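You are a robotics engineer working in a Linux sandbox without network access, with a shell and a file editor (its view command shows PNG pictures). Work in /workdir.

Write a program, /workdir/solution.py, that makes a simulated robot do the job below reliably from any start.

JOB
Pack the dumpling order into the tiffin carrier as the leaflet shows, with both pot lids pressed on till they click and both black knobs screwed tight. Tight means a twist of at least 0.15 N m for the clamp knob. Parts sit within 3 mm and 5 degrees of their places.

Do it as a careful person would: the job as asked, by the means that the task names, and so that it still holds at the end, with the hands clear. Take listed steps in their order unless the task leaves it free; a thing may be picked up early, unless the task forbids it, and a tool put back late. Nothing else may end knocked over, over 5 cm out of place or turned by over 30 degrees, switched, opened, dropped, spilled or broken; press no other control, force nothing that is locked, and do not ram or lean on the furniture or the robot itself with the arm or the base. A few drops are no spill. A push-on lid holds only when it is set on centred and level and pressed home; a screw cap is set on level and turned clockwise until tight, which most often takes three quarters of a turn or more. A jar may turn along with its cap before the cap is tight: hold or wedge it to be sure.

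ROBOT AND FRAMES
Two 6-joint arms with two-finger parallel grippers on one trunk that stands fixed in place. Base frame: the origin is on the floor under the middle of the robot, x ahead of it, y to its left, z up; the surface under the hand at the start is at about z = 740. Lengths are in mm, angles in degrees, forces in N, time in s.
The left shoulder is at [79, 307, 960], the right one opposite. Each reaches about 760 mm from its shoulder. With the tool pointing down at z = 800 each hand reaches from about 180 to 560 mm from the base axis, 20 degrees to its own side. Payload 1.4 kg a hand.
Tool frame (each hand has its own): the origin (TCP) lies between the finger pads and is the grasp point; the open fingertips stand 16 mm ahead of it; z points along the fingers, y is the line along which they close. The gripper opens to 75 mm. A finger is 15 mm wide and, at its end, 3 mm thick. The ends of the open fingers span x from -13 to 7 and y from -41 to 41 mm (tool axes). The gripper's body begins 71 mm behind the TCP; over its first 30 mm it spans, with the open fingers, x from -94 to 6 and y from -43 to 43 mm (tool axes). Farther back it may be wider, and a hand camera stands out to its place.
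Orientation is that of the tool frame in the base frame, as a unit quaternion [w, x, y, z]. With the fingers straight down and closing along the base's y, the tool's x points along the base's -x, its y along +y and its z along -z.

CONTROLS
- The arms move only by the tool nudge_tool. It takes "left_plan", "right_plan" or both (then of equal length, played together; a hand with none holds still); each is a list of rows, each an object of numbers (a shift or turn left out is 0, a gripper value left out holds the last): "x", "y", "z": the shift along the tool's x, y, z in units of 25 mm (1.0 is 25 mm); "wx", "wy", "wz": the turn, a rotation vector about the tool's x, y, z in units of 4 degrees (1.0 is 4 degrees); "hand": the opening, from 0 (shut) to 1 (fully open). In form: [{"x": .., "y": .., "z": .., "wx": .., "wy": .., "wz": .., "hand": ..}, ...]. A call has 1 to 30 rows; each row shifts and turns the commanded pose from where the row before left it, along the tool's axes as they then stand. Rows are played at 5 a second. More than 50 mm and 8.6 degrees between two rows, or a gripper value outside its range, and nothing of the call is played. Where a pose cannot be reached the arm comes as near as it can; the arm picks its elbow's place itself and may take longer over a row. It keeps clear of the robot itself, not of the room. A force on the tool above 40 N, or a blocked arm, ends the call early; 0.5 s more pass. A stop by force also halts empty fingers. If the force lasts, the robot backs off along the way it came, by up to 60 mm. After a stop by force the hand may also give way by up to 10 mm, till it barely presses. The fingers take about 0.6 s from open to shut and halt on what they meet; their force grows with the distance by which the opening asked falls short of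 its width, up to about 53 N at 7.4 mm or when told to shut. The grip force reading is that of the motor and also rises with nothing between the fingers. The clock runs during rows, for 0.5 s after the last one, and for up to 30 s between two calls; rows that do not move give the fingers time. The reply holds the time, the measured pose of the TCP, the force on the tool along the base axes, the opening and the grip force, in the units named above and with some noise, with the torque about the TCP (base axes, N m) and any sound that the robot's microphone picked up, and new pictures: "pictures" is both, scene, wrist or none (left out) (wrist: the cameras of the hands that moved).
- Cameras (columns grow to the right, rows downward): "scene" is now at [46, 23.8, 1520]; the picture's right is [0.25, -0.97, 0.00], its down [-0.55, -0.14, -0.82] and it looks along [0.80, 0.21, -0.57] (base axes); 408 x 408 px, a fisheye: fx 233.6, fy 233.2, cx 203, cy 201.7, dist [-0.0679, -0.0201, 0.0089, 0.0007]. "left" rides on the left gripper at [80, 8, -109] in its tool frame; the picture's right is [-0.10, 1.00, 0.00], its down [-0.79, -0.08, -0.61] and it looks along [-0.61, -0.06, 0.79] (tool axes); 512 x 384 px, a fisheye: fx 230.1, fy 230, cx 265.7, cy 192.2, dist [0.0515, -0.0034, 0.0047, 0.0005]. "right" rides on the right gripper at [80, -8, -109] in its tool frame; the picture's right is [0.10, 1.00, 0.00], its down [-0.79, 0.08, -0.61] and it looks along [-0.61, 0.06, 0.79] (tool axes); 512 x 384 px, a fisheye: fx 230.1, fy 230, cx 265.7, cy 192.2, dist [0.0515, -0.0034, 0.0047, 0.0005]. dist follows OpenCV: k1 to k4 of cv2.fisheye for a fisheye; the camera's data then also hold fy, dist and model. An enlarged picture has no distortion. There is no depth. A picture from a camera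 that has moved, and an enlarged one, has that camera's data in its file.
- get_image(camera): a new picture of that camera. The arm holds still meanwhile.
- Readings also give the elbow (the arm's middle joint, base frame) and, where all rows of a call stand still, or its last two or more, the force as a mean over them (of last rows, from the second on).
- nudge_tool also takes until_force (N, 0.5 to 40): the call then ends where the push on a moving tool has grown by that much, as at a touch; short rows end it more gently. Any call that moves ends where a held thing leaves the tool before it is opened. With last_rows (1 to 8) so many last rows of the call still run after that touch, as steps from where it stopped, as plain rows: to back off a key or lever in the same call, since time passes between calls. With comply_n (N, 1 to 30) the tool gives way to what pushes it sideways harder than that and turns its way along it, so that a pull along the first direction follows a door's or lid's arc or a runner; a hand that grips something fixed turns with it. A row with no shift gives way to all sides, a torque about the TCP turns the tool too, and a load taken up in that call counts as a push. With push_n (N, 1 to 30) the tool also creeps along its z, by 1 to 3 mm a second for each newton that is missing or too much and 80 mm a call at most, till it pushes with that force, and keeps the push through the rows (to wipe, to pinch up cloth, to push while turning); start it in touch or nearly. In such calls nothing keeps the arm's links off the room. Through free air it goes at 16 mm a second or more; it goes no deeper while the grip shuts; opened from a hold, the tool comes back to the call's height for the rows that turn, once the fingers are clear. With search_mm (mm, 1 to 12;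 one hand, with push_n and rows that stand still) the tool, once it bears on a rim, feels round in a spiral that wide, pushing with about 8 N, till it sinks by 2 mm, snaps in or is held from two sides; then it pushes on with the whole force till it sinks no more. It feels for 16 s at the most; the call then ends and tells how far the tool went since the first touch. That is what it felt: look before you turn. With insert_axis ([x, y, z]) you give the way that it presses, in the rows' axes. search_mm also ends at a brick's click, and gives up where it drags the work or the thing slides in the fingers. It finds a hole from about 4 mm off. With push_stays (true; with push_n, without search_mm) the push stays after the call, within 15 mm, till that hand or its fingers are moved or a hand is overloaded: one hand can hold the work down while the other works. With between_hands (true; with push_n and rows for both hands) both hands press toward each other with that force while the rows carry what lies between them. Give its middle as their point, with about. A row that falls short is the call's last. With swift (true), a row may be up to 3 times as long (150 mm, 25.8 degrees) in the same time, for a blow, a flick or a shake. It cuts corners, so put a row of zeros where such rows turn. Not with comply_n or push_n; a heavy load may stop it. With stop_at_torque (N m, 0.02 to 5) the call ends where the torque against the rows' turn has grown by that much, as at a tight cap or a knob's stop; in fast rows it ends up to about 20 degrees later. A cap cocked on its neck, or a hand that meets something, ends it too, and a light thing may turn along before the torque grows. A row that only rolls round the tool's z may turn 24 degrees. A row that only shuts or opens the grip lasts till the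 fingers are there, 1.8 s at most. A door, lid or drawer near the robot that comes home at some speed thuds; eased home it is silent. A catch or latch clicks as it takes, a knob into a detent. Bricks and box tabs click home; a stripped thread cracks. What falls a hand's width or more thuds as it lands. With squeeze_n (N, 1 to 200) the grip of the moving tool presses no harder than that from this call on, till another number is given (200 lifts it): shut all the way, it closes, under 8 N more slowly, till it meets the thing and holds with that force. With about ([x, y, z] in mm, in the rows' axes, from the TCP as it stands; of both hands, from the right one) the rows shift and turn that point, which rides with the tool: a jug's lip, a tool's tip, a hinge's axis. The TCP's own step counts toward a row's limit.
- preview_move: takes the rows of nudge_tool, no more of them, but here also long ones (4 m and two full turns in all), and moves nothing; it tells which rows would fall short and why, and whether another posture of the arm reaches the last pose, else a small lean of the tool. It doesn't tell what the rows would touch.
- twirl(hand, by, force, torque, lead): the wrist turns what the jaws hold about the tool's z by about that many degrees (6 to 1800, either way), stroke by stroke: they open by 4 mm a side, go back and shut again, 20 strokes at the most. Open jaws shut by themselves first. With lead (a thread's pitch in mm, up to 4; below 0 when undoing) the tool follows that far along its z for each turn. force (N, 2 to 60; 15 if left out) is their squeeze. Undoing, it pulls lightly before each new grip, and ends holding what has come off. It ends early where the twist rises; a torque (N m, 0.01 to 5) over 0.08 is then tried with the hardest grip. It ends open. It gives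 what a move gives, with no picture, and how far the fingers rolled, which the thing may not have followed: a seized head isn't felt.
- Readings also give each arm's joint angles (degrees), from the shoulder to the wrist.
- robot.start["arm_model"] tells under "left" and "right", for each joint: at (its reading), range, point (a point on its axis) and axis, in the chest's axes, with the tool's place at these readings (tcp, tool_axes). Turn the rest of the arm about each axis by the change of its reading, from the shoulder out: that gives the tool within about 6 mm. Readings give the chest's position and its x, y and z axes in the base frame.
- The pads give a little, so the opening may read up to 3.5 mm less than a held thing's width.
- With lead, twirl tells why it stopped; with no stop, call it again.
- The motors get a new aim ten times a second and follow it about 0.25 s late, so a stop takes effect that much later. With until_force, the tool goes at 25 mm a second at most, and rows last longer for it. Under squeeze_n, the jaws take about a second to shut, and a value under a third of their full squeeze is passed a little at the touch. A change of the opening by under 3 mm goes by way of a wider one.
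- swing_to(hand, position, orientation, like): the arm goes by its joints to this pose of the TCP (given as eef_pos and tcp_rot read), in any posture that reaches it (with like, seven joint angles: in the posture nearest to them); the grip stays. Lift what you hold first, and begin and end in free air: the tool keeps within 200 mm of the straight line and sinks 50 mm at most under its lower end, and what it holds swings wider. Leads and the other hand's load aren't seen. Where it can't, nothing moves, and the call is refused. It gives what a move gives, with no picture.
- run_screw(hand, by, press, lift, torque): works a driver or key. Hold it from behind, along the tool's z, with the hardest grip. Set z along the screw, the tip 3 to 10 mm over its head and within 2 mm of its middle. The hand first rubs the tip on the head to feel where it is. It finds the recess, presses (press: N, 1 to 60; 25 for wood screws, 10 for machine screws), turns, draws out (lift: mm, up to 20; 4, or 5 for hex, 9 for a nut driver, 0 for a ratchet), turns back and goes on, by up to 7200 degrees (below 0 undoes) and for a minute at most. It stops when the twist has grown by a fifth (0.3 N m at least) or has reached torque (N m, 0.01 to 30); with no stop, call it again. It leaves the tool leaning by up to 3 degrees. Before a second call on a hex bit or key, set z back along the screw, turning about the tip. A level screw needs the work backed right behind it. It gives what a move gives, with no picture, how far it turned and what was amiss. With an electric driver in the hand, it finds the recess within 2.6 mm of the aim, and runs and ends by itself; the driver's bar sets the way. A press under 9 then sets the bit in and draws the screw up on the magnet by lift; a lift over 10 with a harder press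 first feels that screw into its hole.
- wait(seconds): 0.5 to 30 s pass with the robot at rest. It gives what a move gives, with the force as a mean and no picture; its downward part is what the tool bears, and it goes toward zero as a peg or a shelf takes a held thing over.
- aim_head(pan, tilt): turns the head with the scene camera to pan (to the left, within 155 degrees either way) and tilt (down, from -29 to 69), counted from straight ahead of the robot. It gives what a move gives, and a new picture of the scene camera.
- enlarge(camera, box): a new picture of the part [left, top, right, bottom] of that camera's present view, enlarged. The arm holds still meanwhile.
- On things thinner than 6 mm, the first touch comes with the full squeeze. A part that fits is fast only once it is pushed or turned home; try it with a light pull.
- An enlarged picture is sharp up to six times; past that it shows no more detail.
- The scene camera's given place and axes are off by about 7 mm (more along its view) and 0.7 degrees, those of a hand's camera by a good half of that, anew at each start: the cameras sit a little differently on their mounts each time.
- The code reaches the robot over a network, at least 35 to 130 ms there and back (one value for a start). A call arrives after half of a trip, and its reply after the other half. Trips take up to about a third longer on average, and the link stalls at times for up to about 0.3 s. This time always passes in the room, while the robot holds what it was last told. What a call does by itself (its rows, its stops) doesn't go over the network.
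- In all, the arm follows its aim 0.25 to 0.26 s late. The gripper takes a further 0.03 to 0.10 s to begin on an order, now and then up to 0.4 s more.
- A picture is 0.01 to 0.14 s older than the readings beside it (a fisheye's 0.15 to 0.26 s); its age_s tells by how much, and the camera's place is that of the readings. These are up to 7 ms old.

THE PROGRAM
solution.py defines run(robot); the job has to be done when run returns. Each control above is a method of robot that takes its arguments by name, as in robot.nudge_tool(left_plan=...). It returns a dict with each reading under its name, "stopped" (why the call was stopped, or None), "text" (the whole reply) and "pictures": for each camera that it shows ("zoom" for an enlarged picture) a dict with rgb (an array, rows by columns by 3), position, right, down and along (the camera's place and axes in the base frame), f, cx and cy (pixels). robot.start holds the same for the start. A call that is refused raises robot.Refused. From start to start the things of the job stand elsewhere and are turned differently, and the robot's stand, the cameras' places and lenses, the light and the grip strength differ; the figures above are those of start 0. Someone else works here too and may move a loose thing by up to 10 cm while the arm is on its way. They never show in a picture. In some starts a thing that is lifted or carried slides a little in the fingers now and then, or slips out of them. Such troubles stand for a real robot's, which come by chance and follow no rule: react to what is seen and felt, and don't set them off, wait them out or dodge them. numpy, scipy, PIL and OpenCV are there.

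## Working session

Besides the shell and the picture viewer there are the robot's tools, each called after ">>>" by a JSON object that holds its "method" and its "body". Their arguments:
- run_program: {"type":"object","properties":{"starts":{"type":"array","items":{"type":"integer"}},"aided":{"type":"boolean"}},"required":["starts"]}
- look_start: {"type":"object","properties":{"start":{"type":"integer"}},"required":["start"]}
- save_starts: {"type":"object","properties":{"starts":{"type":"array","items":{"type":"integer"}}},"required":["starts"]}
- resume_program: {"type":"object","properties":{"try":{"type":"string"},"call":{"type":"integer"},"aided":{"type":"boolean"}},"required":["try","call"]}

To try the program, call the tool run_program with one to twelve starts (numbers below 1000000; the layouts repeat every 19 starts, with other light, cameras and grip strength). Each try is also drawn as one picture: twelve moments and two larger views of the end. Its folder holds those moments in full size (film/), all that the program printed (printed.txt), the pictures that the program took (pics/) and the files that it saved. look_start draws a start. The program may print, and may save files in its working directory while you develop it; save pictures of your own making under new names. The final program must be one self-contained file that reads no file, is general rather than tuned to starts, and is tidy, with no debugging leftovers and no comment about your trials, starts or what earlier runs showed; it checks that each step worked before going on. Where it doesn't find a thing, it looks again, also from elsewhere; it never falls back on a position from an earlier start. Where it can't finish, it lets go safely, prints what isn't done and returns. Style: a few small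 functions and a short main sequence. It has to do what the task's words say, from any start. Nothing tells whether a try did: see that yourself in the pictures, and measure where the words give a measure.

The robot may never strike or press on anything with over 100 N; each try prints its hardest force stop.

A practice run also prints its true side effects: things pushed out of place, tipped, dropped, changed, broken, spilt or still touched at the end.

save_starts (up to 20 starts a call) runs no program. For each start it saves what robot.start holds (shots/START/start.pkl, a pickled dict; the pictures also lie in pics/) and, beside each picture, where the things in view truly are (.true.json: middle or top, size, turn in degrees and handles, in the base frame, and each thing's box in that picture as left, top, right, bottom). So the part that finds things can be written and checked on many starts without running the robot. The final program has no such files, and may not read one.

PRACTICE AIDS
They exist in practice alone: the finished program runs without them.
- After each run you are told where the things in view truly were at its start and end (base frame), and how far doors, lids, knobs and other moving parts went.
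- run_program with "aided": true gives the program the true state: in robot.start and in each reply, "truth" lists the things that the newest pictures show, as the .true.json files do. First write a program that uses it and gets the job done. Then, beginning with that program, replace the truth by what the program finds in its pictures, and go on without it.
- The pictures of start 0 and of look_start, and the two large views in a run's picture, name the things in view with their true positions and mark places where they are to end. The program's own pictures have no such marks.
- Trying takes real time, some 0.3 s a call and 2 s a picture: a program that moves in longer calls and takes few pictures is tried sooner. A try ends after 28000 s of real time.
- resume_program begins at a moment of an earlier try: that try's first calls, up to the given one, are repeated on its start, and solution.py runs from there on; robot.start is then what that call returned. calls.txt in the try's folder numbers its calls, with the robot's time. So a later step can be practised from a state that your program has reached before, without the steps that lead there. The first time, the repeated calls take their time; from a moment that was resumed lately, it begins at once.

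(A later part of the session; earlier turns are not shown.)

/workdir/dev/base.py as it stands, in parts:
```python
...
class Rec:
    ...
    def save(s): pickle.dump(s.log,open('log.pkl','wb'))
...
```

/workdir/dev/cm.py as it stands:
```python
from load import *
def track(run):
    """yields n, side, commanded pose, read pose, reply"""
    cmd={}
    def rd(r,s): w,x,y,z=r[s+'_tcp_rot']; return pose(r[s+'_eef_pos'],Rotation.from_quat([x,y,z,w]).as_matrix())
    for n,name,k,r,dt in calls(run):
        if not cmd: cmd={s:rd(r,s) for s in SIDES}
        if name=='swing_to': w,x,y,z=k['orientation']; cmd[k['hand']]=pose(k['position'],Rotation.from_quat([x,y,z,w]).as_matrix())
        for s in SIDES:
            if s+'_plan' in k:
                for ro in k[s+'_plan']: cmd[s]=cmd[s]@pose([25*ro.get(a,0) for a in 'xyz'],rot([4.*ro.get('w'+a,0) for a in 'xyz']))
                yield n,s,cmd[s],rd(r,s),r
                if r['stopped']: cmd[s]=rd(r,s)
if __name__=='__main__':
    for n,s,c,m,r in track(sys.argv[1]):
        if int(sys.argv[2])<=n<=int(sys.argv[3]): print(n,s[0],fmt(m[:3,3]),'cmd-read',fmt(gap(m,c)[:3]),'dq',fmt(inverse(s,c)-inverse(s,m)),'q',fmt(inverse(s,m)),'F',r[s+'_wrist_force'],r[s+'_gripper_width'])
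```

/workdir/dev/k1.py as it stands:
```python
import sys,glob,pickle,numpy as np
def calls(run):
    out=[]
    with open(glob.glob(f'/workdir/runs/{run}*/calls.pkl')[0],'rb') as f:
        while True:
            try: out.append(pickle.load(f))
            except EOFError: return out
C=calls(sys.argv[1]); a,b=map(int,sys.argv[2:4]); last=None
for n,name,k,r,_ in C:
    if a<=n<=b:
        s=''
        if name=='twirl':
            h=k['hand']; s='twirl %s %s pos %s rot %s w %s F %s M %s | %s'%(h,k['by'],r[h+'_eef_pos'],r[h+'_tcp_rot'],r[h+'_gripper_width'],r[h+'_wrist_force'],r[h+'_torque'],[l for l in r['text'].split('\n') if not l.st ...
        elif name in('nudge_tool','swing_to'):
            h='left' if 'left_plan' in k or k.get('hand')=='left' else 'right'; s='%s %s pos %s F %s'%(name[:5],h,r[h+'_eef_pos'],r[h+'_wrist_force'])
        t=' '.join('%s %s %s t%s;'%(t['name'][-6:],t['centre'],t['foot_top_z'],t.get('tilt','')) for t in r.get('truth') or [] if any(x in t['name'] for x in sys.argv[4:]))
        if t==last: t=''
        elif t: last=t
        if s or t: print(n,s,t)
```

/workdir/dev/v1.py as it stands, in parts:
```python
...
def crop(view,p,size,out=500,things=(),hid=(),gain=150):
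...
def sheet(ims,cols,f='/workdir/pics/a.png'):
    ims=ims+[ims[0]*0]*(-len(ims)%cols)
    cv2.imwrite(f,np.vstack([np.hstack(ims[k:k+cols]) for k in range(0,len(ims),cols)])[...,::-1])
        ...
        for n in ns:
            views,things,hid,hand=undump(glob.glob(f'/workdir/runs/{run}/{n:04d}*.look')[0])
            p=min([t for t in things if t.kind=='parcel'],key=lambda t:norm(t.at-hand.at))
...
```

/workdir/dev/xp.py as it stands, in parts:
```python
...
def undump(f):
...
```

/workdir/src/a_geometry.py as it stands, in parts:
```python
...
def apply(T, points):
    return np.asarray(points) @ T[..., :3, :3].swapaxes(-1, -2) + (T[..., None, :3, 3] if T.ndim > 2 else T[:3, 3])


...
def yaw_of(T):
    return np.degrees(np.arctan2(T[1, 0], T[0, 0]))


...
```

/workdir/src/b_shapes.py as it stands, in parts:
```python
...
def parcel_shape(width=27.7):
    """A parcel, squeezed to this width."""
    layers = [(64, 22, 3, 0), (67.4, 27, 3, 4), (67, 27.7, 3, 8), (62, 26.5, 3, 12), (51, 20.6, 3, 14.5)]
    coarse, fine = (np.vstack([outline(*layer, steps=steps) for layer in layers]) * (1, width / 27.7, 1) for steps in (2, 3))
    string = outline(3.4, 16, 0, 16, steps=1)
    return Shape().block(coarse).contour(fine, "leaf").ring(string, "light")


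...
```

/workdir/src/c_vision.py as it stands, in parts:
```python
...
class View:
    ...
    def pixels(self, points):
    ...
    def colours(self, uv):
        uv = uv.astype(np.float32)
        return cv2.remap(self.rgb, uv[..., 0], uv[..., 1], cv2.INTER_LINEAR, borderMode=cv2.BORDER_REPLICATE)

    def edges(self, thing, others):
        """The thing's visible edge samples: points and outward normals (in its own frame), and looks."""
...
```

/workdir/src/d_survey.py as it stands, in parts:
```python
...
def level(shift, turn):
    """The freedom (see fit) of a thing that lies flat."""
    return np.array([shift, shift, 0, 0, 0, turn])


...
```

View /workdir/pics/a.png

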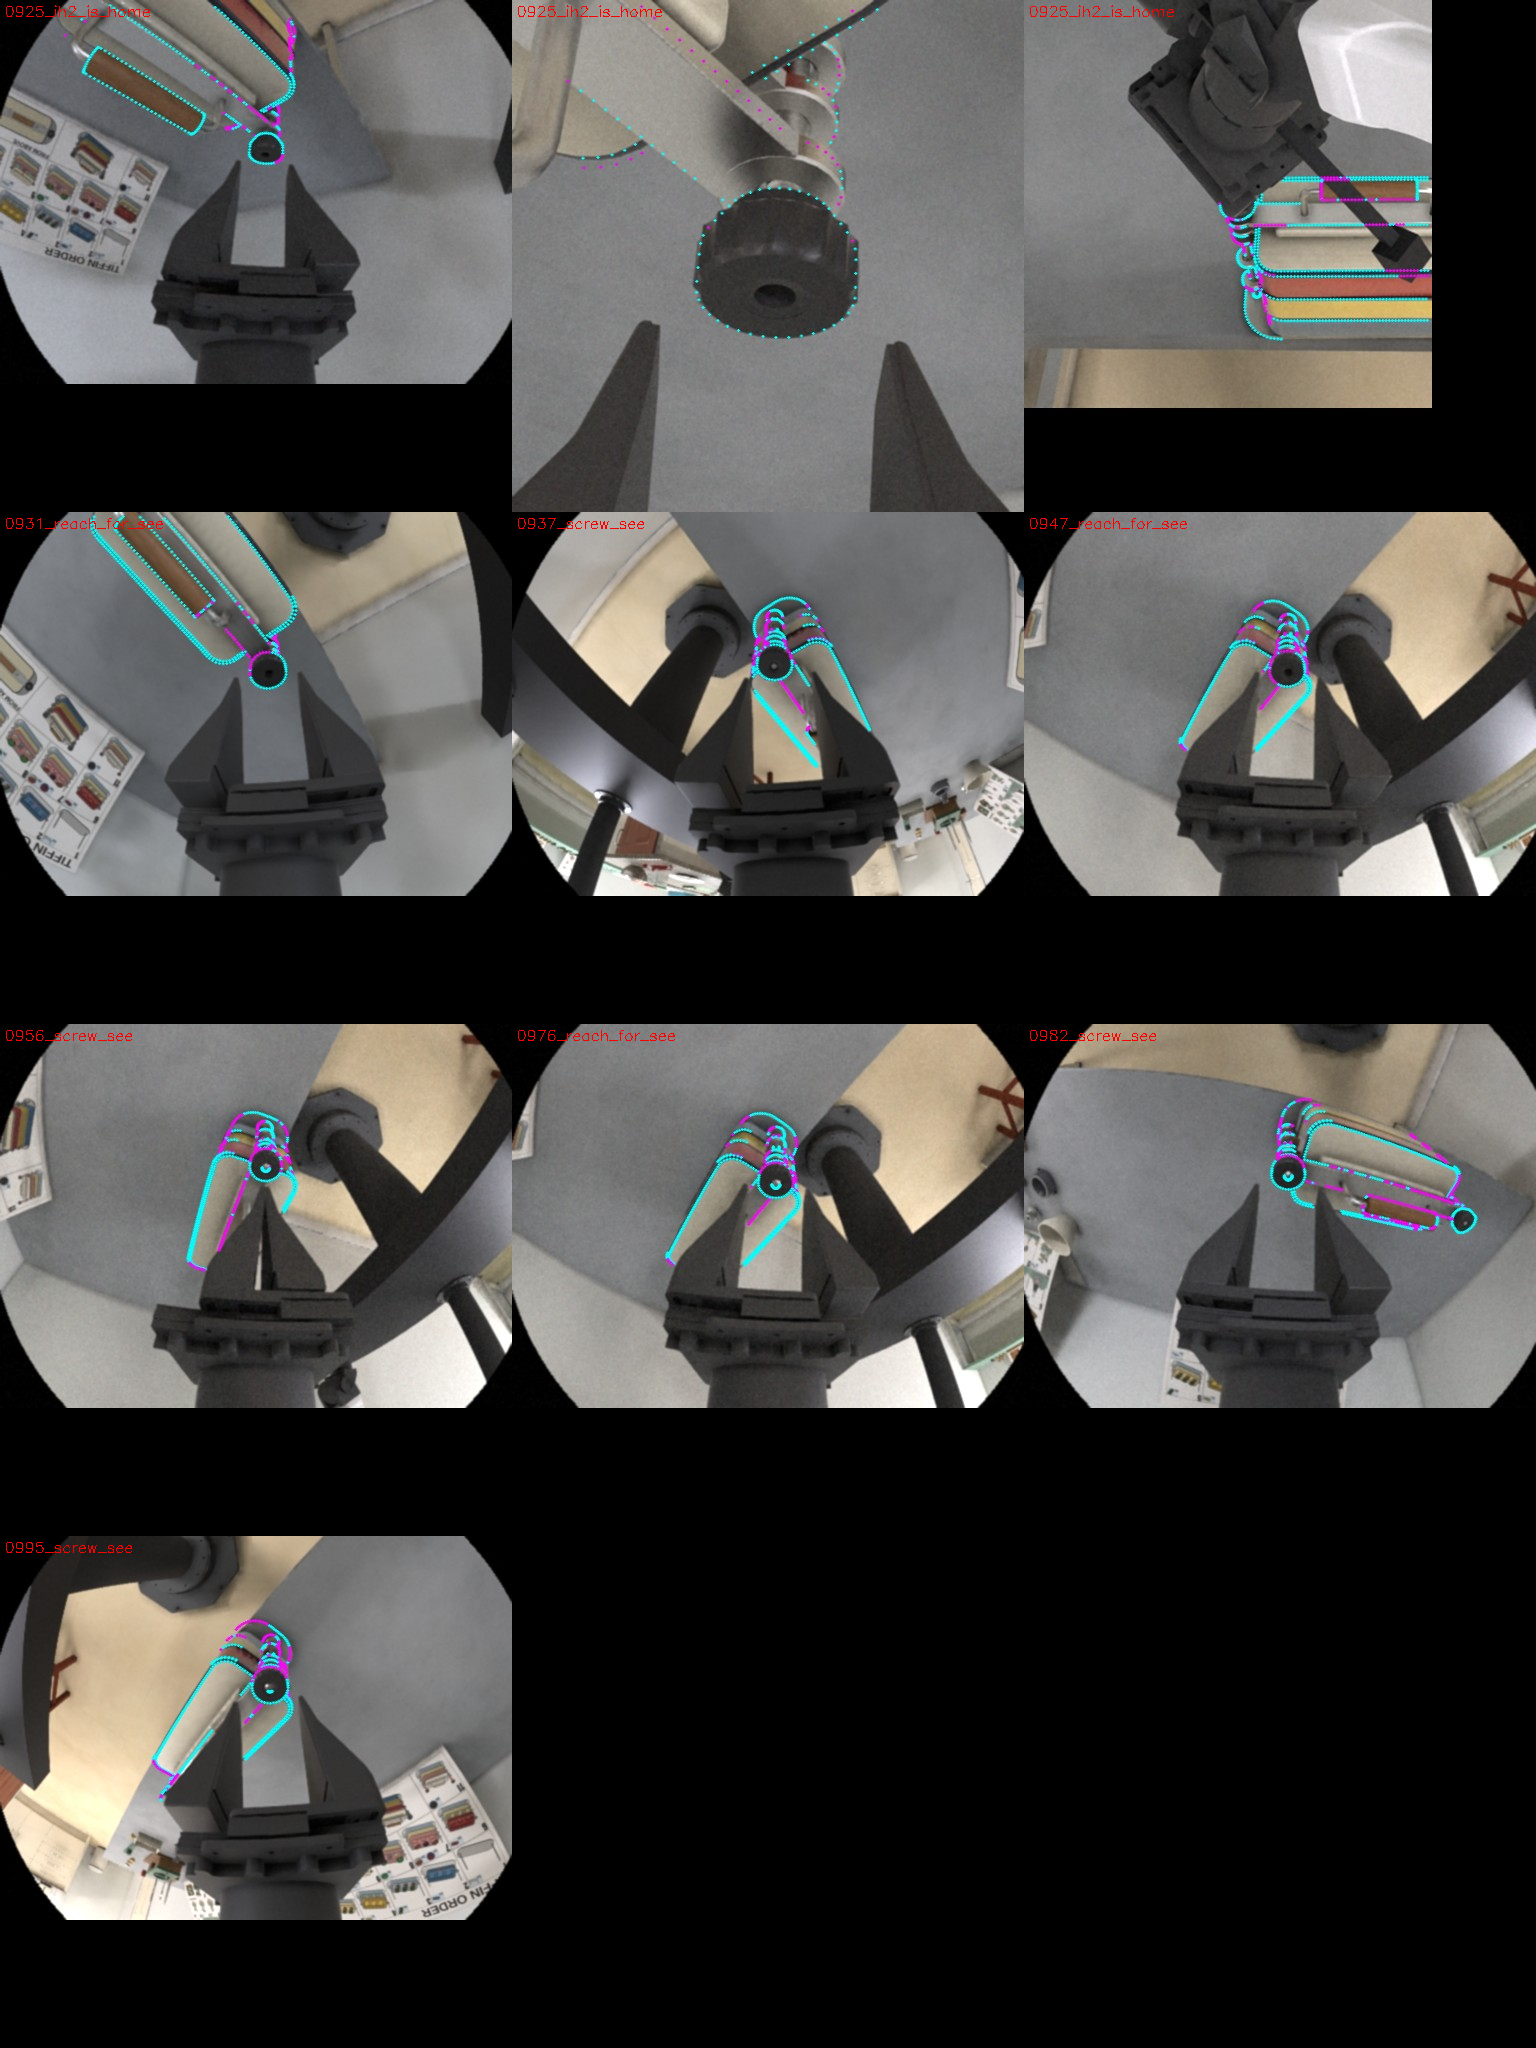

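```bash
cd /workdir/dev; export OMP_NUM_THREADS=1 OPENBLAS_NUM_THREADS=1; python3 - <<'EOF'
from load import *
import collections
for run in ('026_start0','026_start16'):
    C=calls(run); T=collections.Counter(); N=collections.Counter(); S=collections.Counter(); t0=0
    for n,name,k,r,dt in C:
        key=name+(' '+k.get('camera','')[:5] if 'camera' in k else ''); T[key]+=dt; N[key]+=1; S[key]+=r.get('time',t0)-t0; t0=r.get('time',t0)
    print(run,{k:(N[k],round(T[k]),round(S[k])) for k in T},sum(T.values()))
EOF
ls -la --time-style=full-iso ../runs/026_start0/{ready.pkl,end.pkl} ../runs/026_start16/{ready.pkl,end.pkl} ../runs/026_start6/{ready.pkl,end.pkl}; nproc; free -g
```

```text
026_start0 {'aim_head': (1, 2, 1), 'nudge_tool': (574, 2051, 1539), 'enlarge scene': (81, 74, 0), 'get_image left': (119, 178, 0), 'enlarge left': (21, 22, 0), 'get_image right': (112, 157, 0), 'enlarge right': (58, 67, 0), 'swing_to': (23, 26, 20), 'twirl': (10, 735, 397)} 3312.8733654022217
026_start16 {'aim_head': (1, 3, 1), 'nudge_tool': (327, 1112, 891), 'enlarge scene': (112, 86, 0), 'get_image left': (100, 145, 0), 'enlarge left': (8, 8, 0), 'get_image right': (35, 51, 0), 'enlarge right': (10, 11, 0), 'swing_to': (25, 26, 19)} 1441.660390138626
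-rw-r--r-- 1 agent agent 14225206 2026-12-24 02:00:49.731573492 +0000 ../runs/026_start0/end.pkl
-rw-r--r-- 1 agent agent 14219993 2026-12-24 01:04:14.479430286 +0000 ../runs/026_start0/ready.pkl
-rw-r--r-- 1 agent agent 14224481 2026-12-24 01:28:42.635492210 +0000 ../runs/026_start16/end.pkl
-rw-r--r-- 1 agent agent 14220009 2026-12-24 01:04:13.071430226 +0000 ../runs/026_start16/ready.pkl
-rw-r--r-- 1 agent agent 14224270 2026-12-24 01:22:47.311477223 +0000 ../runs/026_start6/end.pkl
-rw-r--r-- 1 agent agent 14219997 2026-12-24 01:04:13.979430265 +0000 ../runs/026_start6/ready.pkl
1
               total        used        free      shared  buff/cache   available
Mem:               3           0           3           0           0           3
Swap:              0           0           0
```

```bash
cd /workdir/dev; export OMP_NUM_THREADS=1 OPENBLAS_NUM_THREADS=1; python3 lg.py 026_start16 380 480 parcel | cut -c1-300; python3 - <<'EOF'
from load import *
C=calls('026_start16')
for n,name,k,r,dt in C:
    if n in (420,424,439):
        for t in r.get('truth') or []:
            if 'parcel' in t['name'] or 'frame' in t['name']: print(n,t)
EOF
```

```text
[380] survey 19 {} T (-1.0 0.0 z7 y0) (-1.0 -2.0 z11 y89) (1.0 -0.0 z43 y0) (50.0 -0.9 z11 y89) (-52.0 1.9 z11 y89)
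== step 5 parcel -49.5 [380] t=616 
-- pick parcel [421.0 331.9 740 91.2] left cost 0.2 tilt 10 [-1.9 0 24.5] 
[383] reach 0.81 l [0.9 -0.9 0.3 -0.4 0.1 0.0] | parcel 0.77 [-0.6 -0.8 0 0 0 -0.8] 
    arrive 1 miss 1.3 
[385] reach 0.82 l [-0.7 0.2 0.6 0.1 0 0.1] | parcel 0.75 [-0.6 0.1 0 0 0 0.5] 
    arrive 1 miss 0.7 
[390] pick_up 0.80 l [-0.1 -0.2 -0.7 0 -0.1 0.0] | pads 0.68 [-0.8 -0.4 0.2 0.1 11.0 -0.1] 
   width 24.0 
[393] align 0.70 l [-0.1 0.8 -0.3 0 0 0.1] | pads 0.73 [-0.9 -0.4 -0.2 0.1 10.9 -0.2] T (-1.0 0.0 z7 y0) (-1.0 -2.0 z11 y89) (1.0 -0.0 z43 y0) (50.0 -0.9 z11 y89) (49.0 1.1 z90 y90 t7) (-52.0 1.9 z11 y89)
    arrive 3 miss 0.7 
[397] align 0.67 l [-0.1 -0.6 0.3 -0.1 0 0] | pads 0.70 [-0.8 0 -0.1 0 11.7 -0.2] T (-1.0 0.0 z7 y0) (-1.0 -2.0 z11 y89) (1.0 -0.0 z43 y0) (50.0 -0.9 z11 y89) (48.0 0.2 z57 y90 t6) (-52.0 1.9 z11 y89)
    arrive 1 miss 0.8 
[399] align 0.67 l [0.5 0.5 -0.2 0 0 0.1] | pads 0.77 [-1.0 0.1 -1.0 0 12.7 -0.2] T (-1.0 0.0 z7 y0) (-1.0 -2.0 z11 y89) (1.0 -0.0 z43 y0) (50.0 -0.9 z11 y89) (49.0 -0.9 z57 y89 t7) (-52.0 1.9 z11 y89)
    arrive 1 miss 0.9 
[401] align 0.67 l [0.1 0.1 -0.1 0 0 0.0] | pads 0.85 [-1.2 0.3 -1.8 -0.1 13.8 0] T (-1.0 0.0 z7 y0) (-1.0 -2.0 z11 y89) (1.0 -0.0 z43 y0) (50.0 -0.9 z11 y89) (49.0 -0.9 z55 y89 t7) (-52.0 1.9 z11 y89)
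    arrive 1 miss 1.0 
[403] align 0.67 l [-0.1 0 -0.1 0.1 -0.1 0] | pads 0.94 [-1.3 0.3 -2.3 -0.1 14.7 -0.1] T (-1.0 0.0 z7 y0) (-1.0 -2.0 z11 y89) (1.0 -0.0 z43 y0) (50.0 -0.9 z11 y89) (49.0 -0.9 z54 y89 t7) (-52.0 1.9 z11 y89)
    let go [404] hand [411.0 46.7 810.8] w 24.0 [-50.1 -0.4 6.0] tilt 6.1 
[407] set_in_see 0.72 l [-0.2 1.2 -0.1 -0.1 0.1 -0.2] | parcel 0.81 [-0.3 2.1 0 0 0 -1.3] T (-1.0 0.0 z7 y0) (-1.0 -2.0 z11 y89) (-1.0 0.0 z43 y0) (50.0 -0.9 z11 y89) (49.0 -0.9 z47 y89) (-52.0 1.9 z11 y89)
-- lies parcel [-49.8 2.1 4.0 88.7] world [415.7 48.9 787.0 -1.1] 
== step 6 parcel 49.5 [407] t=660 
-- pick parcel [592.1 392.5 740 145.8] left cost 2.0 tilt 20 [3.8 0 24.9] 
[409] reach 0.55 l [-4.6 1.9 1.9 0 0.4 0.3] | parcel 0.73 [-2.7 2.1 0 0 0 0.5] 
    arrive 1 miss 0.5 
[411] reach 0.57 l [-0.1 -0.2 0.1 0 0 0] | parcel 0.75 [-0.1 0.4 0 0 0 0.1] 
[415] pick_up 0.51 l [-0.4 1.5 -0.5 0.1 0.1 0.1] | pads 0.51 [-0.5 0.4 0.2 0 18.9 0.4] 
   width 24.6 
[418] align 0.66 l [0.5 0.7 0 -0.2 0 -0.1] | pads 0.51 [-0.4 0.5 0.2 0 19.0 0.6] T (-1.0 0.0 z7 y0) (-46.9 4.8 z97 y87 t7) (-1.0 -2.0 z11 y89) (-1.0 0.0 z43 y0) (50.0 -0.9 z11 y89) (49.0 -0.9 z47 y89) (-52.0 1.9 z11 y89)
    arrive 4 miss 0.7 
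[423] align 0.65 l [0.9 -0.5 -0.6 0 -0.1 0.2] | pads 0.79 [-0.4 0.2 0.2 0 19.3 0.4] T (-1.0 0.0 z7 y0) (-49.9 3.9 z56 y87 t7) (-1.0 -2.0 z11 y89) (-1.0 0.0 z43 y0) (50.0 -0.9 z11 y89) (49.0 -0.9 z47 y89) (-52.0 1.9 z11 y89)
    arrive 2 miss 0.8 
[426] align 0.69 l [0.1 -0.4 0.6 0.1 0.1 0.1] | pads 0.84 [-0.4 -0.2 0.3 0.1 21.1 0.3] T (-1.0 0.0 z7 y0) (-48.9 4.9 z59 y88 t6) (-1.0 -2.0 z11 y89) (-1.0 0.0 z43 y0) (50.0 -0.9 z11 y89) (49.0 -0.9 z47 y88) (-52.0 1.9 z11 y89)
    arrive 4 miss 0.9 
[431] align 0.67 l [-0.3 0 -0.4 0 0.1 0] | pads 0.77 [-0.6 -0.7 -0.3 0.2 21.5 0.0] T (-1.0 0.0 z7 y0) (-48.9 5.9 z55 y89 t7) (-1.0 -2.0 z11 y89) (-1.0 0.0 z43 y0) (50.0 -0.9 z11 y89) (49.0 -0.9 z47 y88) (-52.0 1.9 z11 y89)
    arrive 3 miss 0.8 
[435] align 0.67 l [-0.2 -0.2 0.2 0 0 -0.1] | pads 0.80 [-0.6 -0.7 -0.3 0.2 22.9 0.1] T (-1.0 0.0 z7 y0) (-48.9 3.9 z56 y89 t7) (-1.0 -2.0 z11 y89) (-1.0 0.0 z43 y0) (50.0 -0.9 z11 y89) (49.0 -0.9 z47 y88) (-52.0 1.9 z11 y89)
    let go [436] hand [408.2 -46.1 811.1] w 24.6 [48.4 -1.1 3.9] tilt 5.9 
[439] set_in_see 0.69 l [0.1 0.6 -0.7 0 -0.2 0.0] | parcel 0.87 [-1.1 -2.8 0 0 0 0.6] T (-1.0 0.0 z7 y0) (-48.9 3.9 z47 y89) (-1.0 -2.0 z11 y89) (-1.0 -1.0 z43 y0) (50.0 -0.9 z11 y89) (50.0 -0.9 z47 y89) (-52.0 1.9 z11 y89)
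Setback [439] the parcel is off its place ['pack', 'set_in'] 
[453] survey 19 {} 
== step 6 parcel 49.5 [453] t=720 
-- pick parcel [411.3 -49.8 787.0 -179.6] left cost 2.3 tilt 38 [6.8 0 24.4] 
[455] reach 0.61 l [1.2 -0.7 0.4 0 0.1 -0.1] | parcel 0.57 [0.6 0.1 0 0 0 0.3] 
    arrive 1 miss 1.3 
[457] reach 0.69 l [0.3 -0.2 0 0.1 0 0.0] | parcel 0.80 [0.3 -1.2 0 0 0 0.0] 
    arrive 2 miss 4.0 [1.6 -2.2 5.2 -0.5 -0.6 0.1] 
[463] pick_up 0.65 l [-1.7 -0.8 -0.2 0.1 0.1 -0.1] | pads 0.46 [3.7 0.2 1.3 0 42.1 0.0] T (-1.0 -1.0 z7 y0) (-46.9 5.8 z88 y90 t1) (-0.0 -2.0 z11 y90) (0.0 0.0 z43 y0) (50.0 -0.9 z11 y90) (50.0 -0.9 z47 y89) (-52.0 0.9 z11 y90)
   width 24.3 
[465] align 0.67 l [1.5 1.8 0.1 0 0 0.1] | pads 0.44 [1.2 0.2 -1.5 0 42.4 0.1] T (-1.0 -1.0 z7 y0) (-48.1 -5.2 z100 y90 t5) (-0.0 -2.0 z11 y90) (0.0 0.0 z43 y0) (50.0 -0.9 z11 y90) (50.0 -0.9 z47 y89) (-52.0 0.9 z11 y90)
    arrive 4 miss 1.7 [0.7 -0.6 2.4 -0.3 -0.2 0.1] 
[470] align 0.67 l [0.2 0.2 0.5 -0.1 0 -0.1] | pads 0.69 [-0.3 0 -3.1 0.1 41.1 0.1] T (-1.0 -1.0 z7 y0) (-50.1 -4.1 z58 y90 t7) (-0.0 -2.0 z11 y90) (0.0 0.0 z43 y0) (50.0 -0.9 z11 y90) (50.0 -0.9 z47 y89) (-52.0 0.9 z11 y90)
    arrive 1 miss 1.0 
[472] align 0.67 l [0.2 0.1 -0.1 0 0 0] | pads 0.68 [-0.1 0 -3.0 0.1 40.8 0.1] T (-1.0 -1.0 z7 y0) (-50.1 -3.1 z54 y90 t6) (-0.0 -2.0 z11 y90) (0.0 0.0 z43 y0) (50.0 -0.9 z11 y90) (50.0 -0.9 z47 y89) (-52.0 0.9 z11 y90)
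    let go [473] hand [408.4 -51.7 809.2] w 24.3 [50.7 -0.9 4.1] tilt 0.2 
[476] set_in_see 0.64 l [0.1 0.2 -0.2 0 -0.1 -0.1] | parcel 0.57 [3.0 1.1 0 0 0 -0.7] T (-1.0 0.0 z7 y0) (-51.0 -0.2 z47 y88) (-1.1 -2.0 z11 y89) (0.0 0.0 z43 y179) (50.0 -0.7 z11 y89) (50.0 -0.7 z47 y88) (-52.0 1.8 z11 y89)
Setback [476] the parcel is off its place ['pack', 'set_in'] 
420 {'name': 'carrier frame', 'centre': [417.0, -3.0, 815.0], 'size': [212.0, 80.0, 151.0], 'yaw': -89.0, 'tilt': 0, 'foot_top_z': [740.0, 891.0]}
420 {'name': 'parcel tin', 'centre': [417.0, -4.0, 765.0], 'size': [210.0, 84.0, 36.0], 'yaw': -89.0, 'tilt': 0, 'foot_top_z': [747.0, 783.0]}
420 {'name': 'steamed leaf parcel', 'centre': [415.0, -53.0, 809.0], 'size': [68.0, 28.0, 17.0], 'yaw': -2.0, 'tilt': 7, 'foot_top_z': [798.0, 820.0]}
420 {'name': 'steamed leaf parcel', 'centre': [419.0, -4.0, 759.0], 'size': [68.0, 28.0, 17.0], 'yaw': -180.0, 'tilt': 0, 'foot_top_z': [751.0, 768.0]}
420 {'name': 'steamed leaf parcel', 'centre': [673.0, 30.0, 748.0], 'size': [68.0, 28.0, 17.0], 'yaw': -89.0, 'tilt': 0, 'foot_top_z': [740.0, 757.0]}
420 {'name': 'parcel tin', 'centre': [417.0, -4.0, 801.0], 'size': [210.0, 84.0, 36.0], 'yaw': 91.0, 'tilt': 0, 'foot_top_z': [783.0, 819.0]}
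420 {'name': 'steamed leaf parcel', 'centre': [417.0, 47.0, 759.0], 'size': [68.0, 28.0, 17.0], 'yaw': -180.0, 'tilt': 0, 'foot_top_z': [751.0, 768.0]}
420 {'name': 'steamed leaf parcel', 'centre': [417.0, 46.0, 795.0], 'size': [68.0, 28.0, 17.0], 'yaw': 0.0, 'tilt': 0, 'foot_top_z': [787.0, 804.0]}
420 {'name': 'steamed leaf parcel', 'centre': [416.0, -55.0, 759.0], 'size': [68.0, 28.0, 17.0], 'yaw': 0.0, 'tilt': 0, 'foot_top_z': [751.0, 768.0]}
424 {'name': 'carrier frame', 'centre': [417.0, -3.0, 815.0], 'size': [212.0, 80.0, 151.0], 'yaw': -89.0, 'tilt': 0, 'foot_top_z': [740.0, 891.0]}
424 {'name': 'parcel tin', 'centre': [417.0, -4.0, 765.0], 'size': [210.0, 84.0, 36.0], 'yaw': -89.0, 'tilt': 0, 'foot_top_z': [747.0, 783.0]}
424 {'name': 'steamed leaf parcel', 'centre': [414.0, -53.0, 808.0], 'size': [68.0, 28.0, 17.0], 'yaw': -2.0, 'tilt': 7, 'foot_top_z': [798.0, 819.0]}
424 {'name': 'steamed leaf parcel', 'centre': [419.0, -4.0, 759.0], 'size': [68.0, 28.0, 17.0], 'yaw': -180.0, 'tilt': 0, 'foot_top_z': [751.0, 768.0]}
424 {'name': 'steamed leaf parcel', 'centre': [673.0, 30.0, 748.0], 'size': [68.0, 28.0, 17.0], 'yaw': -89.0, 'tilt': 0, 'foot_top_z': [740.0, 757.0]}
424 {'name': 'parcel tin', 'centre': [417.0, -4.0, 801.0], 'size': [210.0, 84.0, 36.0], 'yaw': 91.0, 'tilt': 0, 'foot_top_z': [783.0, 819.0]}
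424 {'name': 'steamed leaf parcel', 'centre': [417.0, 47.0, 759.0], 'size': [68.0, 28.0, 17.0], 'yaw': -180.0, 'tilt': 0, 'foot_top_z': [751.0, 768.0]}
424 {'name': 'steamed leaf parcel', 'centre': [417.0, 46.0, 795.0], 'size': [68.0, 28.0, 17.0], 'yaw': 0.0, 'tilt': 0, 'foot_top_z': [787.0, 804.0]}
424 {'name': 'steamed leaf parcel', 'centre': [416.0, -55.0, 759.0], 'size': [68.0, 28.0, 17.0], 'yaw': 0.0, 'tilt': 0, 'foot_top_z': [751.0, 768.0]}
439 {'name': 'carrier frame', 'centre': [417.0, -3.0, 815.0], 'size': [212.0, 80.0, 151.0], 'yaw': -89.0, 'tilt': 0, 'foot_top_z': [740.0, 891.0]}
439 {'name': 'parcel tin', 'centre': [417.0, -4.0, 765.0], 'size': [210.0, 84.0, 36.0], 'yaw': -89.0, 'tilt': 0, 'foot_top_z': [747.0, 783.0]}
439 {'name': 'steamed leaf parcel', 'centre': [414.0, -52.0, 795.0], 'size': [68.0, 28.0, 17.0], 'yaw': 0.0, 'tilt': 0, 'foot_top_z': [787.0, 804.0]}
439 {'name': 'steamed leaf parcel', 'centre': [419.0, -4.0, 759.0], 'size': [68.0, 28.0, 17.0], 'yaw': -180.0, 'tilt': 0, 'foot_top_z': [751.0, 768.0]}
439 {'name': 'steamed leaf parcel', 'centre': [673.0, 30.0, 748.0], 'size': [68.0, 28.0, 17.0], 'yaw': -89.0, 'tilt': 0, 'foot_top_z': [740.0, 757.0]}
439 {'name': 'parcel tin', 'centre': [418.0, -4.0, 801.0], 'size': [210.0, 84.0, 36.0], 'yaw': 91.0, 'tilt': 0, 'foot_top_z': [783.0, 819.0]}
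439 {'name': 'steamed leaf parcel', 'centre': [417.0, 47.0, 759.0], 'size': [68.0, 28.0, 17.0], 'yaw': -180.0, 'tilt': 0, 'foot_top_z': [751.0, 768.0]}
439 {'name': 'steamed leaf parcel', 'centre': [417.0, 47.0, 795.0], 'size': [68.0, 28.0, 17.0], 'yaw': 0.0, 'tilt': 0, 'foot_top_z': [787.0, 804.0]}
439 {'name': 'steamed leaf parcel', 'centre': [416.0, -55.0, 759.0], 'size': [68.0, 28.0, 17.0], 'yaw': 0.0, 'tilt': 0, 'foot_top_z': [751.0, 768.0]}
```

```bash
cd /workdir/dev; export OMP_NUM_THREADS=1 OPENBLAS_NUM_THREADS=1; cat > v2.py <<'EOF'
from v1 import *
ims=[]; run=sys.argv[1]; kind=sys.argv[2]; size=float(sys.argv[3]); cols=int(sys.argv[4])
for n in map(int,sys.argv[5:]):
    views,things,hid,hand=undump(glob.glob(f'/workdir/runs/{run}/{n:04d}*.look')[0])
    p=min([t for t in things if t.kind==kind],key=lambda t:norm(t.at-hand.at))
    for v in views:
        im=crop(v,apply(p.T,(0,0,8)),size,500,things,hid); cv2.putText(im,str(n),(4,20),0,.7,(255,0,0),2); ims.append(im)
sheet(ims,cols)
EOF
python3 v2.py 026_start16 parcel 120 3 409 411 415 418 435 439
```

```text
(no output)
```

View /workdir/pics/a.png

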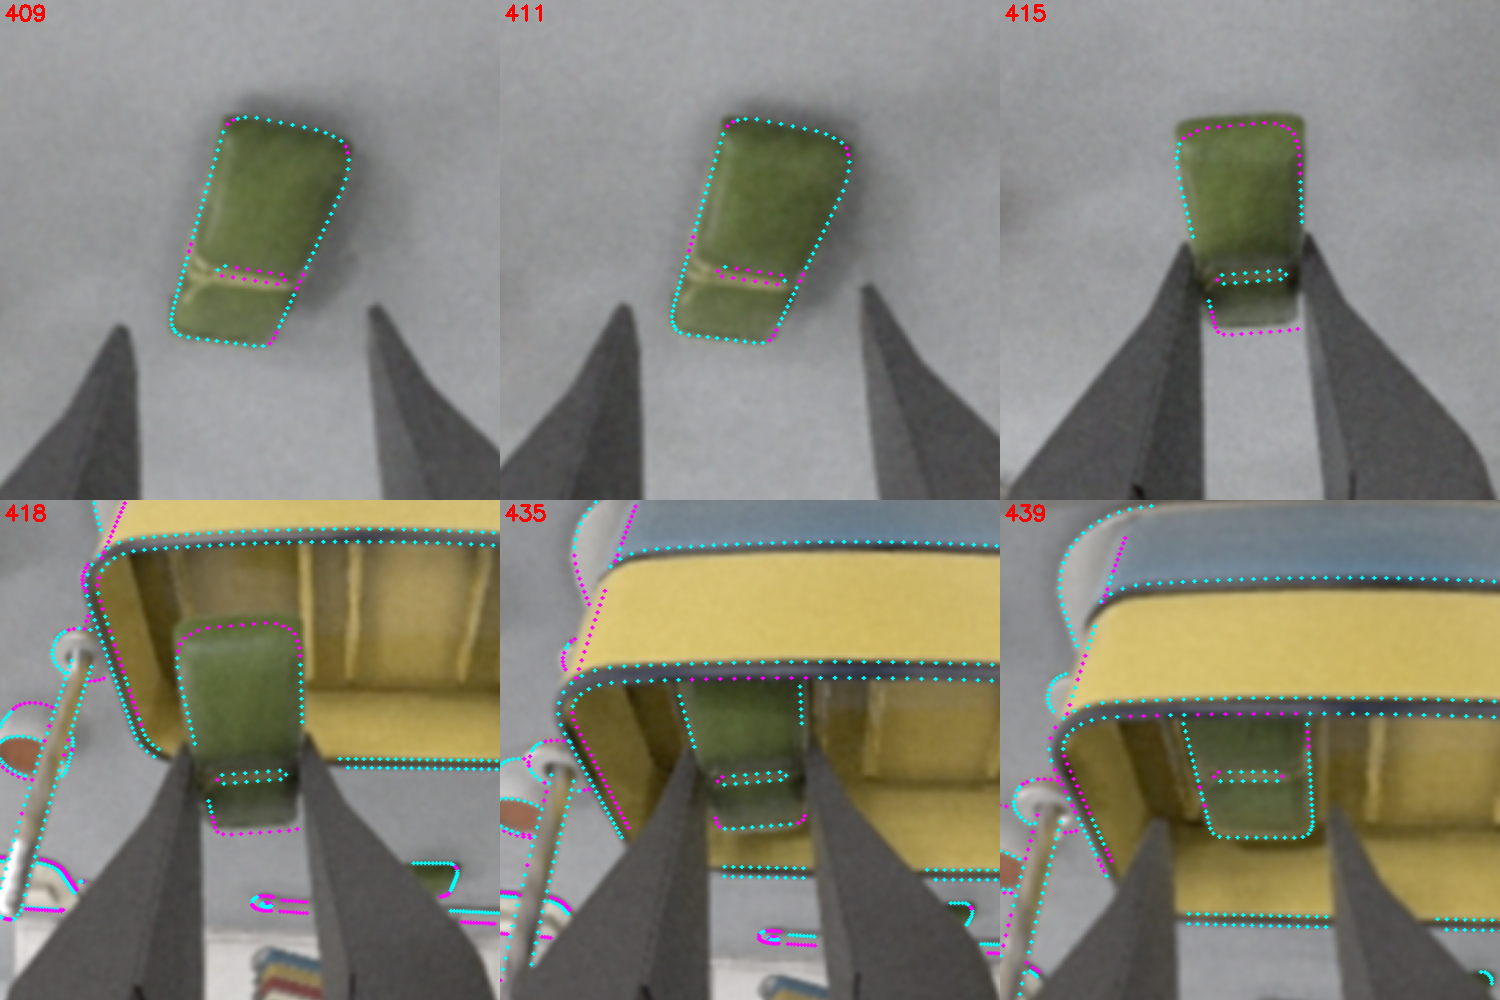

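```bash
cd /workdir/dev; export OMP_NUM_THREADS=1 OPENBLAS_NUM_THREADS=1; cat > s1.py <<'EOF'
from v1 import *
# table views: fit the parcel by its outline only, then see where the string lies
def bare(width=27.7):
    s=parcel_shape(width); s.edges=s.edges[s.edges[:,13]==0]; return s
rows=[]; ims=[]
for run in sorted(glob.glob('/workdir/runs/02[456]_*')):
    C={n:r for n,_,_,r,_ in calls(os.path.basename(run))}
    for f in sorted(glob.glob(run+'/*reach_for_see.look')):
        n=int(os.path.basename(f)[:4]); views,things,hid,hand=undump(f)
        p=min(things,key=lambda t:norm(t.at[:2]-hand.at[:2]))
        if p.kind!='parcel' or p.par: continue
        tr=[t for t in C[n].get('truth') or [] if 'leaf parcel' in t['name'] and norm(np.array(t['centre'][:2])-p.at[:2])<20]
        p.shape=bare(); v=views[0]
        sh=fit([v],[p],hid,{p:level(3,3)},3)[p][0]
        eye=apply(inv(p.T),v.camera.at); s=np.sign(eye[0])
        # profile across the string
        xs=np.arange(-10,10.1,.25); P=np.array([[(x,y,16) for y in np.arange(-5,5.1,1)] for x in xs])
        c=v.colours(v.pixels(apply(p.T,P))).mean(1); b=c[:,0]+c[:,2]; b=b-np.linspace(b[:6].mean(),b[-6:].mean(),len(b)); w=np.clip(b-b.max()*.4,0,None)
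        x=(w@xs)/w.sum()
        flip=np.cos(np.radians(tr[0]['yaw']-yaw_of(p.T))) if tr else 0
        rows.append((np.degrees(np.arctan2(abs(eye[0]),eye[2]-16)),np.degrees(np.arctan2(eye[1],eye[2]-16)),x*s,round(flip*s),sh,b.max()))
        print(os.path.basename(run)[4:],n,fmt(rows[-1]))
np.save('s1.npy',rows)
EOF
timeout 550 python3 s1.py > s1.out; wc -l s1.out; python3 - <<'EOF'
import numpy as np
r=np.load('/workdir/dev/s1.npy')
for lo,hi in ((0,15),(15,25),(25,35),(35,45),(45,55),(55,80)):
    for f in (-1,1):
        m=(r[:,0]>=lo)&(r[:,0]<hi)&(r[:,3]==f)
        if m.any(): print(lo,hi,f,m.sum(),'string toward camera %.2f sd %.2f share %.2f'%(r[m,2].mean(),r[m,2].std(),r[m,4].mean()))
EOF
```

```text
81 s1.out
15 25 -1 3 string toward camera -0.71 sd 0.32 share 0.85
15 25 1 1 string toward camera 1.87 sd 0.00 share 0.60
25 35 -1 20 string toward camera -1.14 sd 0.54 share 0.85
25 35 1 11 string toward camera 1.00 sd 0.45 share 0.86
35 45 -1 16 string toward camera -1.94 sd 0.22 share 0.85
45 55 -1 12 string toward camera -1.64 sd 0.92 share 0.73
55 80 -1 10 string toward camera -0.88 sd 0.65 share 0.67
55 80 1 4 string toward camera -2.73 sd 1.31 share 0.71
```

```bash
cd /workdir/dev; export OMP_NUM_THREADS=1 OPENBLAS_NUM_THREADS=1; python3 k1.py 026_start0 826 851 'clamp knob' frame| cut -c1-200;  python3 k1.py 026_start0 885 925 'clamp knob' frame| cut -c1-200; python3 cm.py 026_start0 836 848; python3 v2.py 026_start0 knob 70 3 841 845 889 893
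```

```text
826 nudge right pos [490.5, -236.9, 758.6] F [0.2, -0.4, 2.3]  frame [416.0, 0.0, 815.0] [740.0, 891.0] t0;
827 nudge right pos [492.5, -235.9, 792.3] F [0.1, -0.1, 0.2] 
829 nudge right pos [417.7, -87.4, 931.5] F [0.2, 0.0, 0.6] 
830 nudge right pos [417.7, -87.4, 931.5] F [-0.2, -0.1, 0.2] 
832 nudge right pos [421.3, -88.7, 919.0] F [-0.3, 0.0, -0.1] 
833 nudge right pos [421.4, -86.5, 921.9] F [-0.1, -0.5, 0.6] 
834 nudge right pos [420.9, -86.7, 921.5] F [-0.3, 0.0, 1.0] 
838 nudge right pos [420.6, -85.3, 918.7] F [-0.5, 0.0, 0.5] 
842 nudge right pos [420.0, -86.3, 908.4] F [0.3, 0.2, 5.1] 
846 nudge right pos [420.2, -86.6, 908.2] F [-0.6, 0.3, 5.7] 
847 nudge right pos [421.3, -86.3, 903.8] F [-0.3, 0.3, 1.1] 
848 nudge right pos [422.2, -85.6, 938.3] F [-0.7, -0.7, 0.3] 
885   frame [416.0, 0.0, 815.0] [740.0, 891.0] t0;
886 nudge right pos [418.9, -82.0, 916.4] F [1.0, 0.2, 0.2] 
890 nudge right pos [418.3, -82.6, 905.8] F [-1.0, -0.1, 3.9] 
894 nudge right pos [418.0, -82.8, 898.8] F [0.2, -0.3, -0.2] 
895 nudge right pos [417.8, -82.9, 895.2] F [-0.7, 0.8, -0.3] 
896 nudge right pos [418.5, -82.9, 927.7] F [0.3, 0.6, 0.6] 
900 nudge right pos [422.2, -159.6, 843.2] F [0.0, -0.7, 0.3] 
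902 nudge right pos [453.5, -144.5, 789.4] F [-0.5, 0.5, 1.2] 
904 nudge right pos [464.6, -139.6, 768.8] F [0.2, -0.5, -0.8] 
905 nudge right pos [464.1, -137.9, 766.4] F [-0.4, -0.1, -0.5] 
906 nudge right pos [462.3, -139.0, 769.0] F [-0.5, -0.1, 0.4] 
907 nudge right pos [464.2, -137.9, 769.0] F [0.0, -0.5, 0.7] 
908 nudge right pos [461.5, -139.9, 866.5] F [-0.9, -0.1, 0.6] 
910 nudge right pos [412.0, 103.1, 941.0] F [1.2, 0.6, -0.4] 
912 nudge right pos [410.0, 105.0, 930.3] F [1.1, 1.3, -0.4] 
916 nudge right pos [409.3, 105.4, 913.1] F [-0.5, -0.4, 2.7] 
920 nudge right pos [409.6, 105.7, 912.7] F [-0.5, -2.0, 1.4] 
921 nudge right pos [409.5, 105.8, 912.8] F [-0.3, -0.4, -0.6] 
922 nudge right pos [398.1, 93.6, 939.7] F [1.1, 1.4, 0.3] 
838 r [420.6 -85.3 918.7] cmd-read [-2.9 -0.2 -5.4] dq [0.2 -0.1 1.3 -0.8 0.2 -0.1] q [36.2 31.4 78.2 67.4 1.4 -85.6] F [-0.5, 0.0, 0.5] 24.4
842 r [420.0 -86.3 908.4] cmd-read [-2.1 0.1 -12.9] dq [0.2 1.0 1.5 -1.6 -0.2 0.4] q [36.3 31.0 81.2 64.3 1.0 -85.5] F [0.3, 0.2, 5.1] 24.4
846 r [420.2 -86.6 908.2] cmd-read [-2.0 -0.1 -14.8] dq [0.1 1.2 1.5 -1.7 0.1 0.2] q [36.6 31.1 81.3 64.1 0.1 -84.9] F [-0.6, 0.3, 5.7] 24.4
847 r [421.3 -86.3 903.8] cmd-read [-3.1 -0.4 -10.4] dq [0.2 0.7 1.2 -1.0 0.0 0.3] q [36.5 31.5 81.6 63.4 0.2 -85.0] F [-0.3, 0.3, 1.1] 31.4
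848 r [422.2 -85.6 938.3] cmd-read [-1.7 -0.3 2.3] dq [0.2 -1.1 1.3 -0.9 -0.2 0.3] q [36.6 31.1 74.4 71.2 0.1 -85.0] F [-0.7, -0.7, 0.3] 31.4
```

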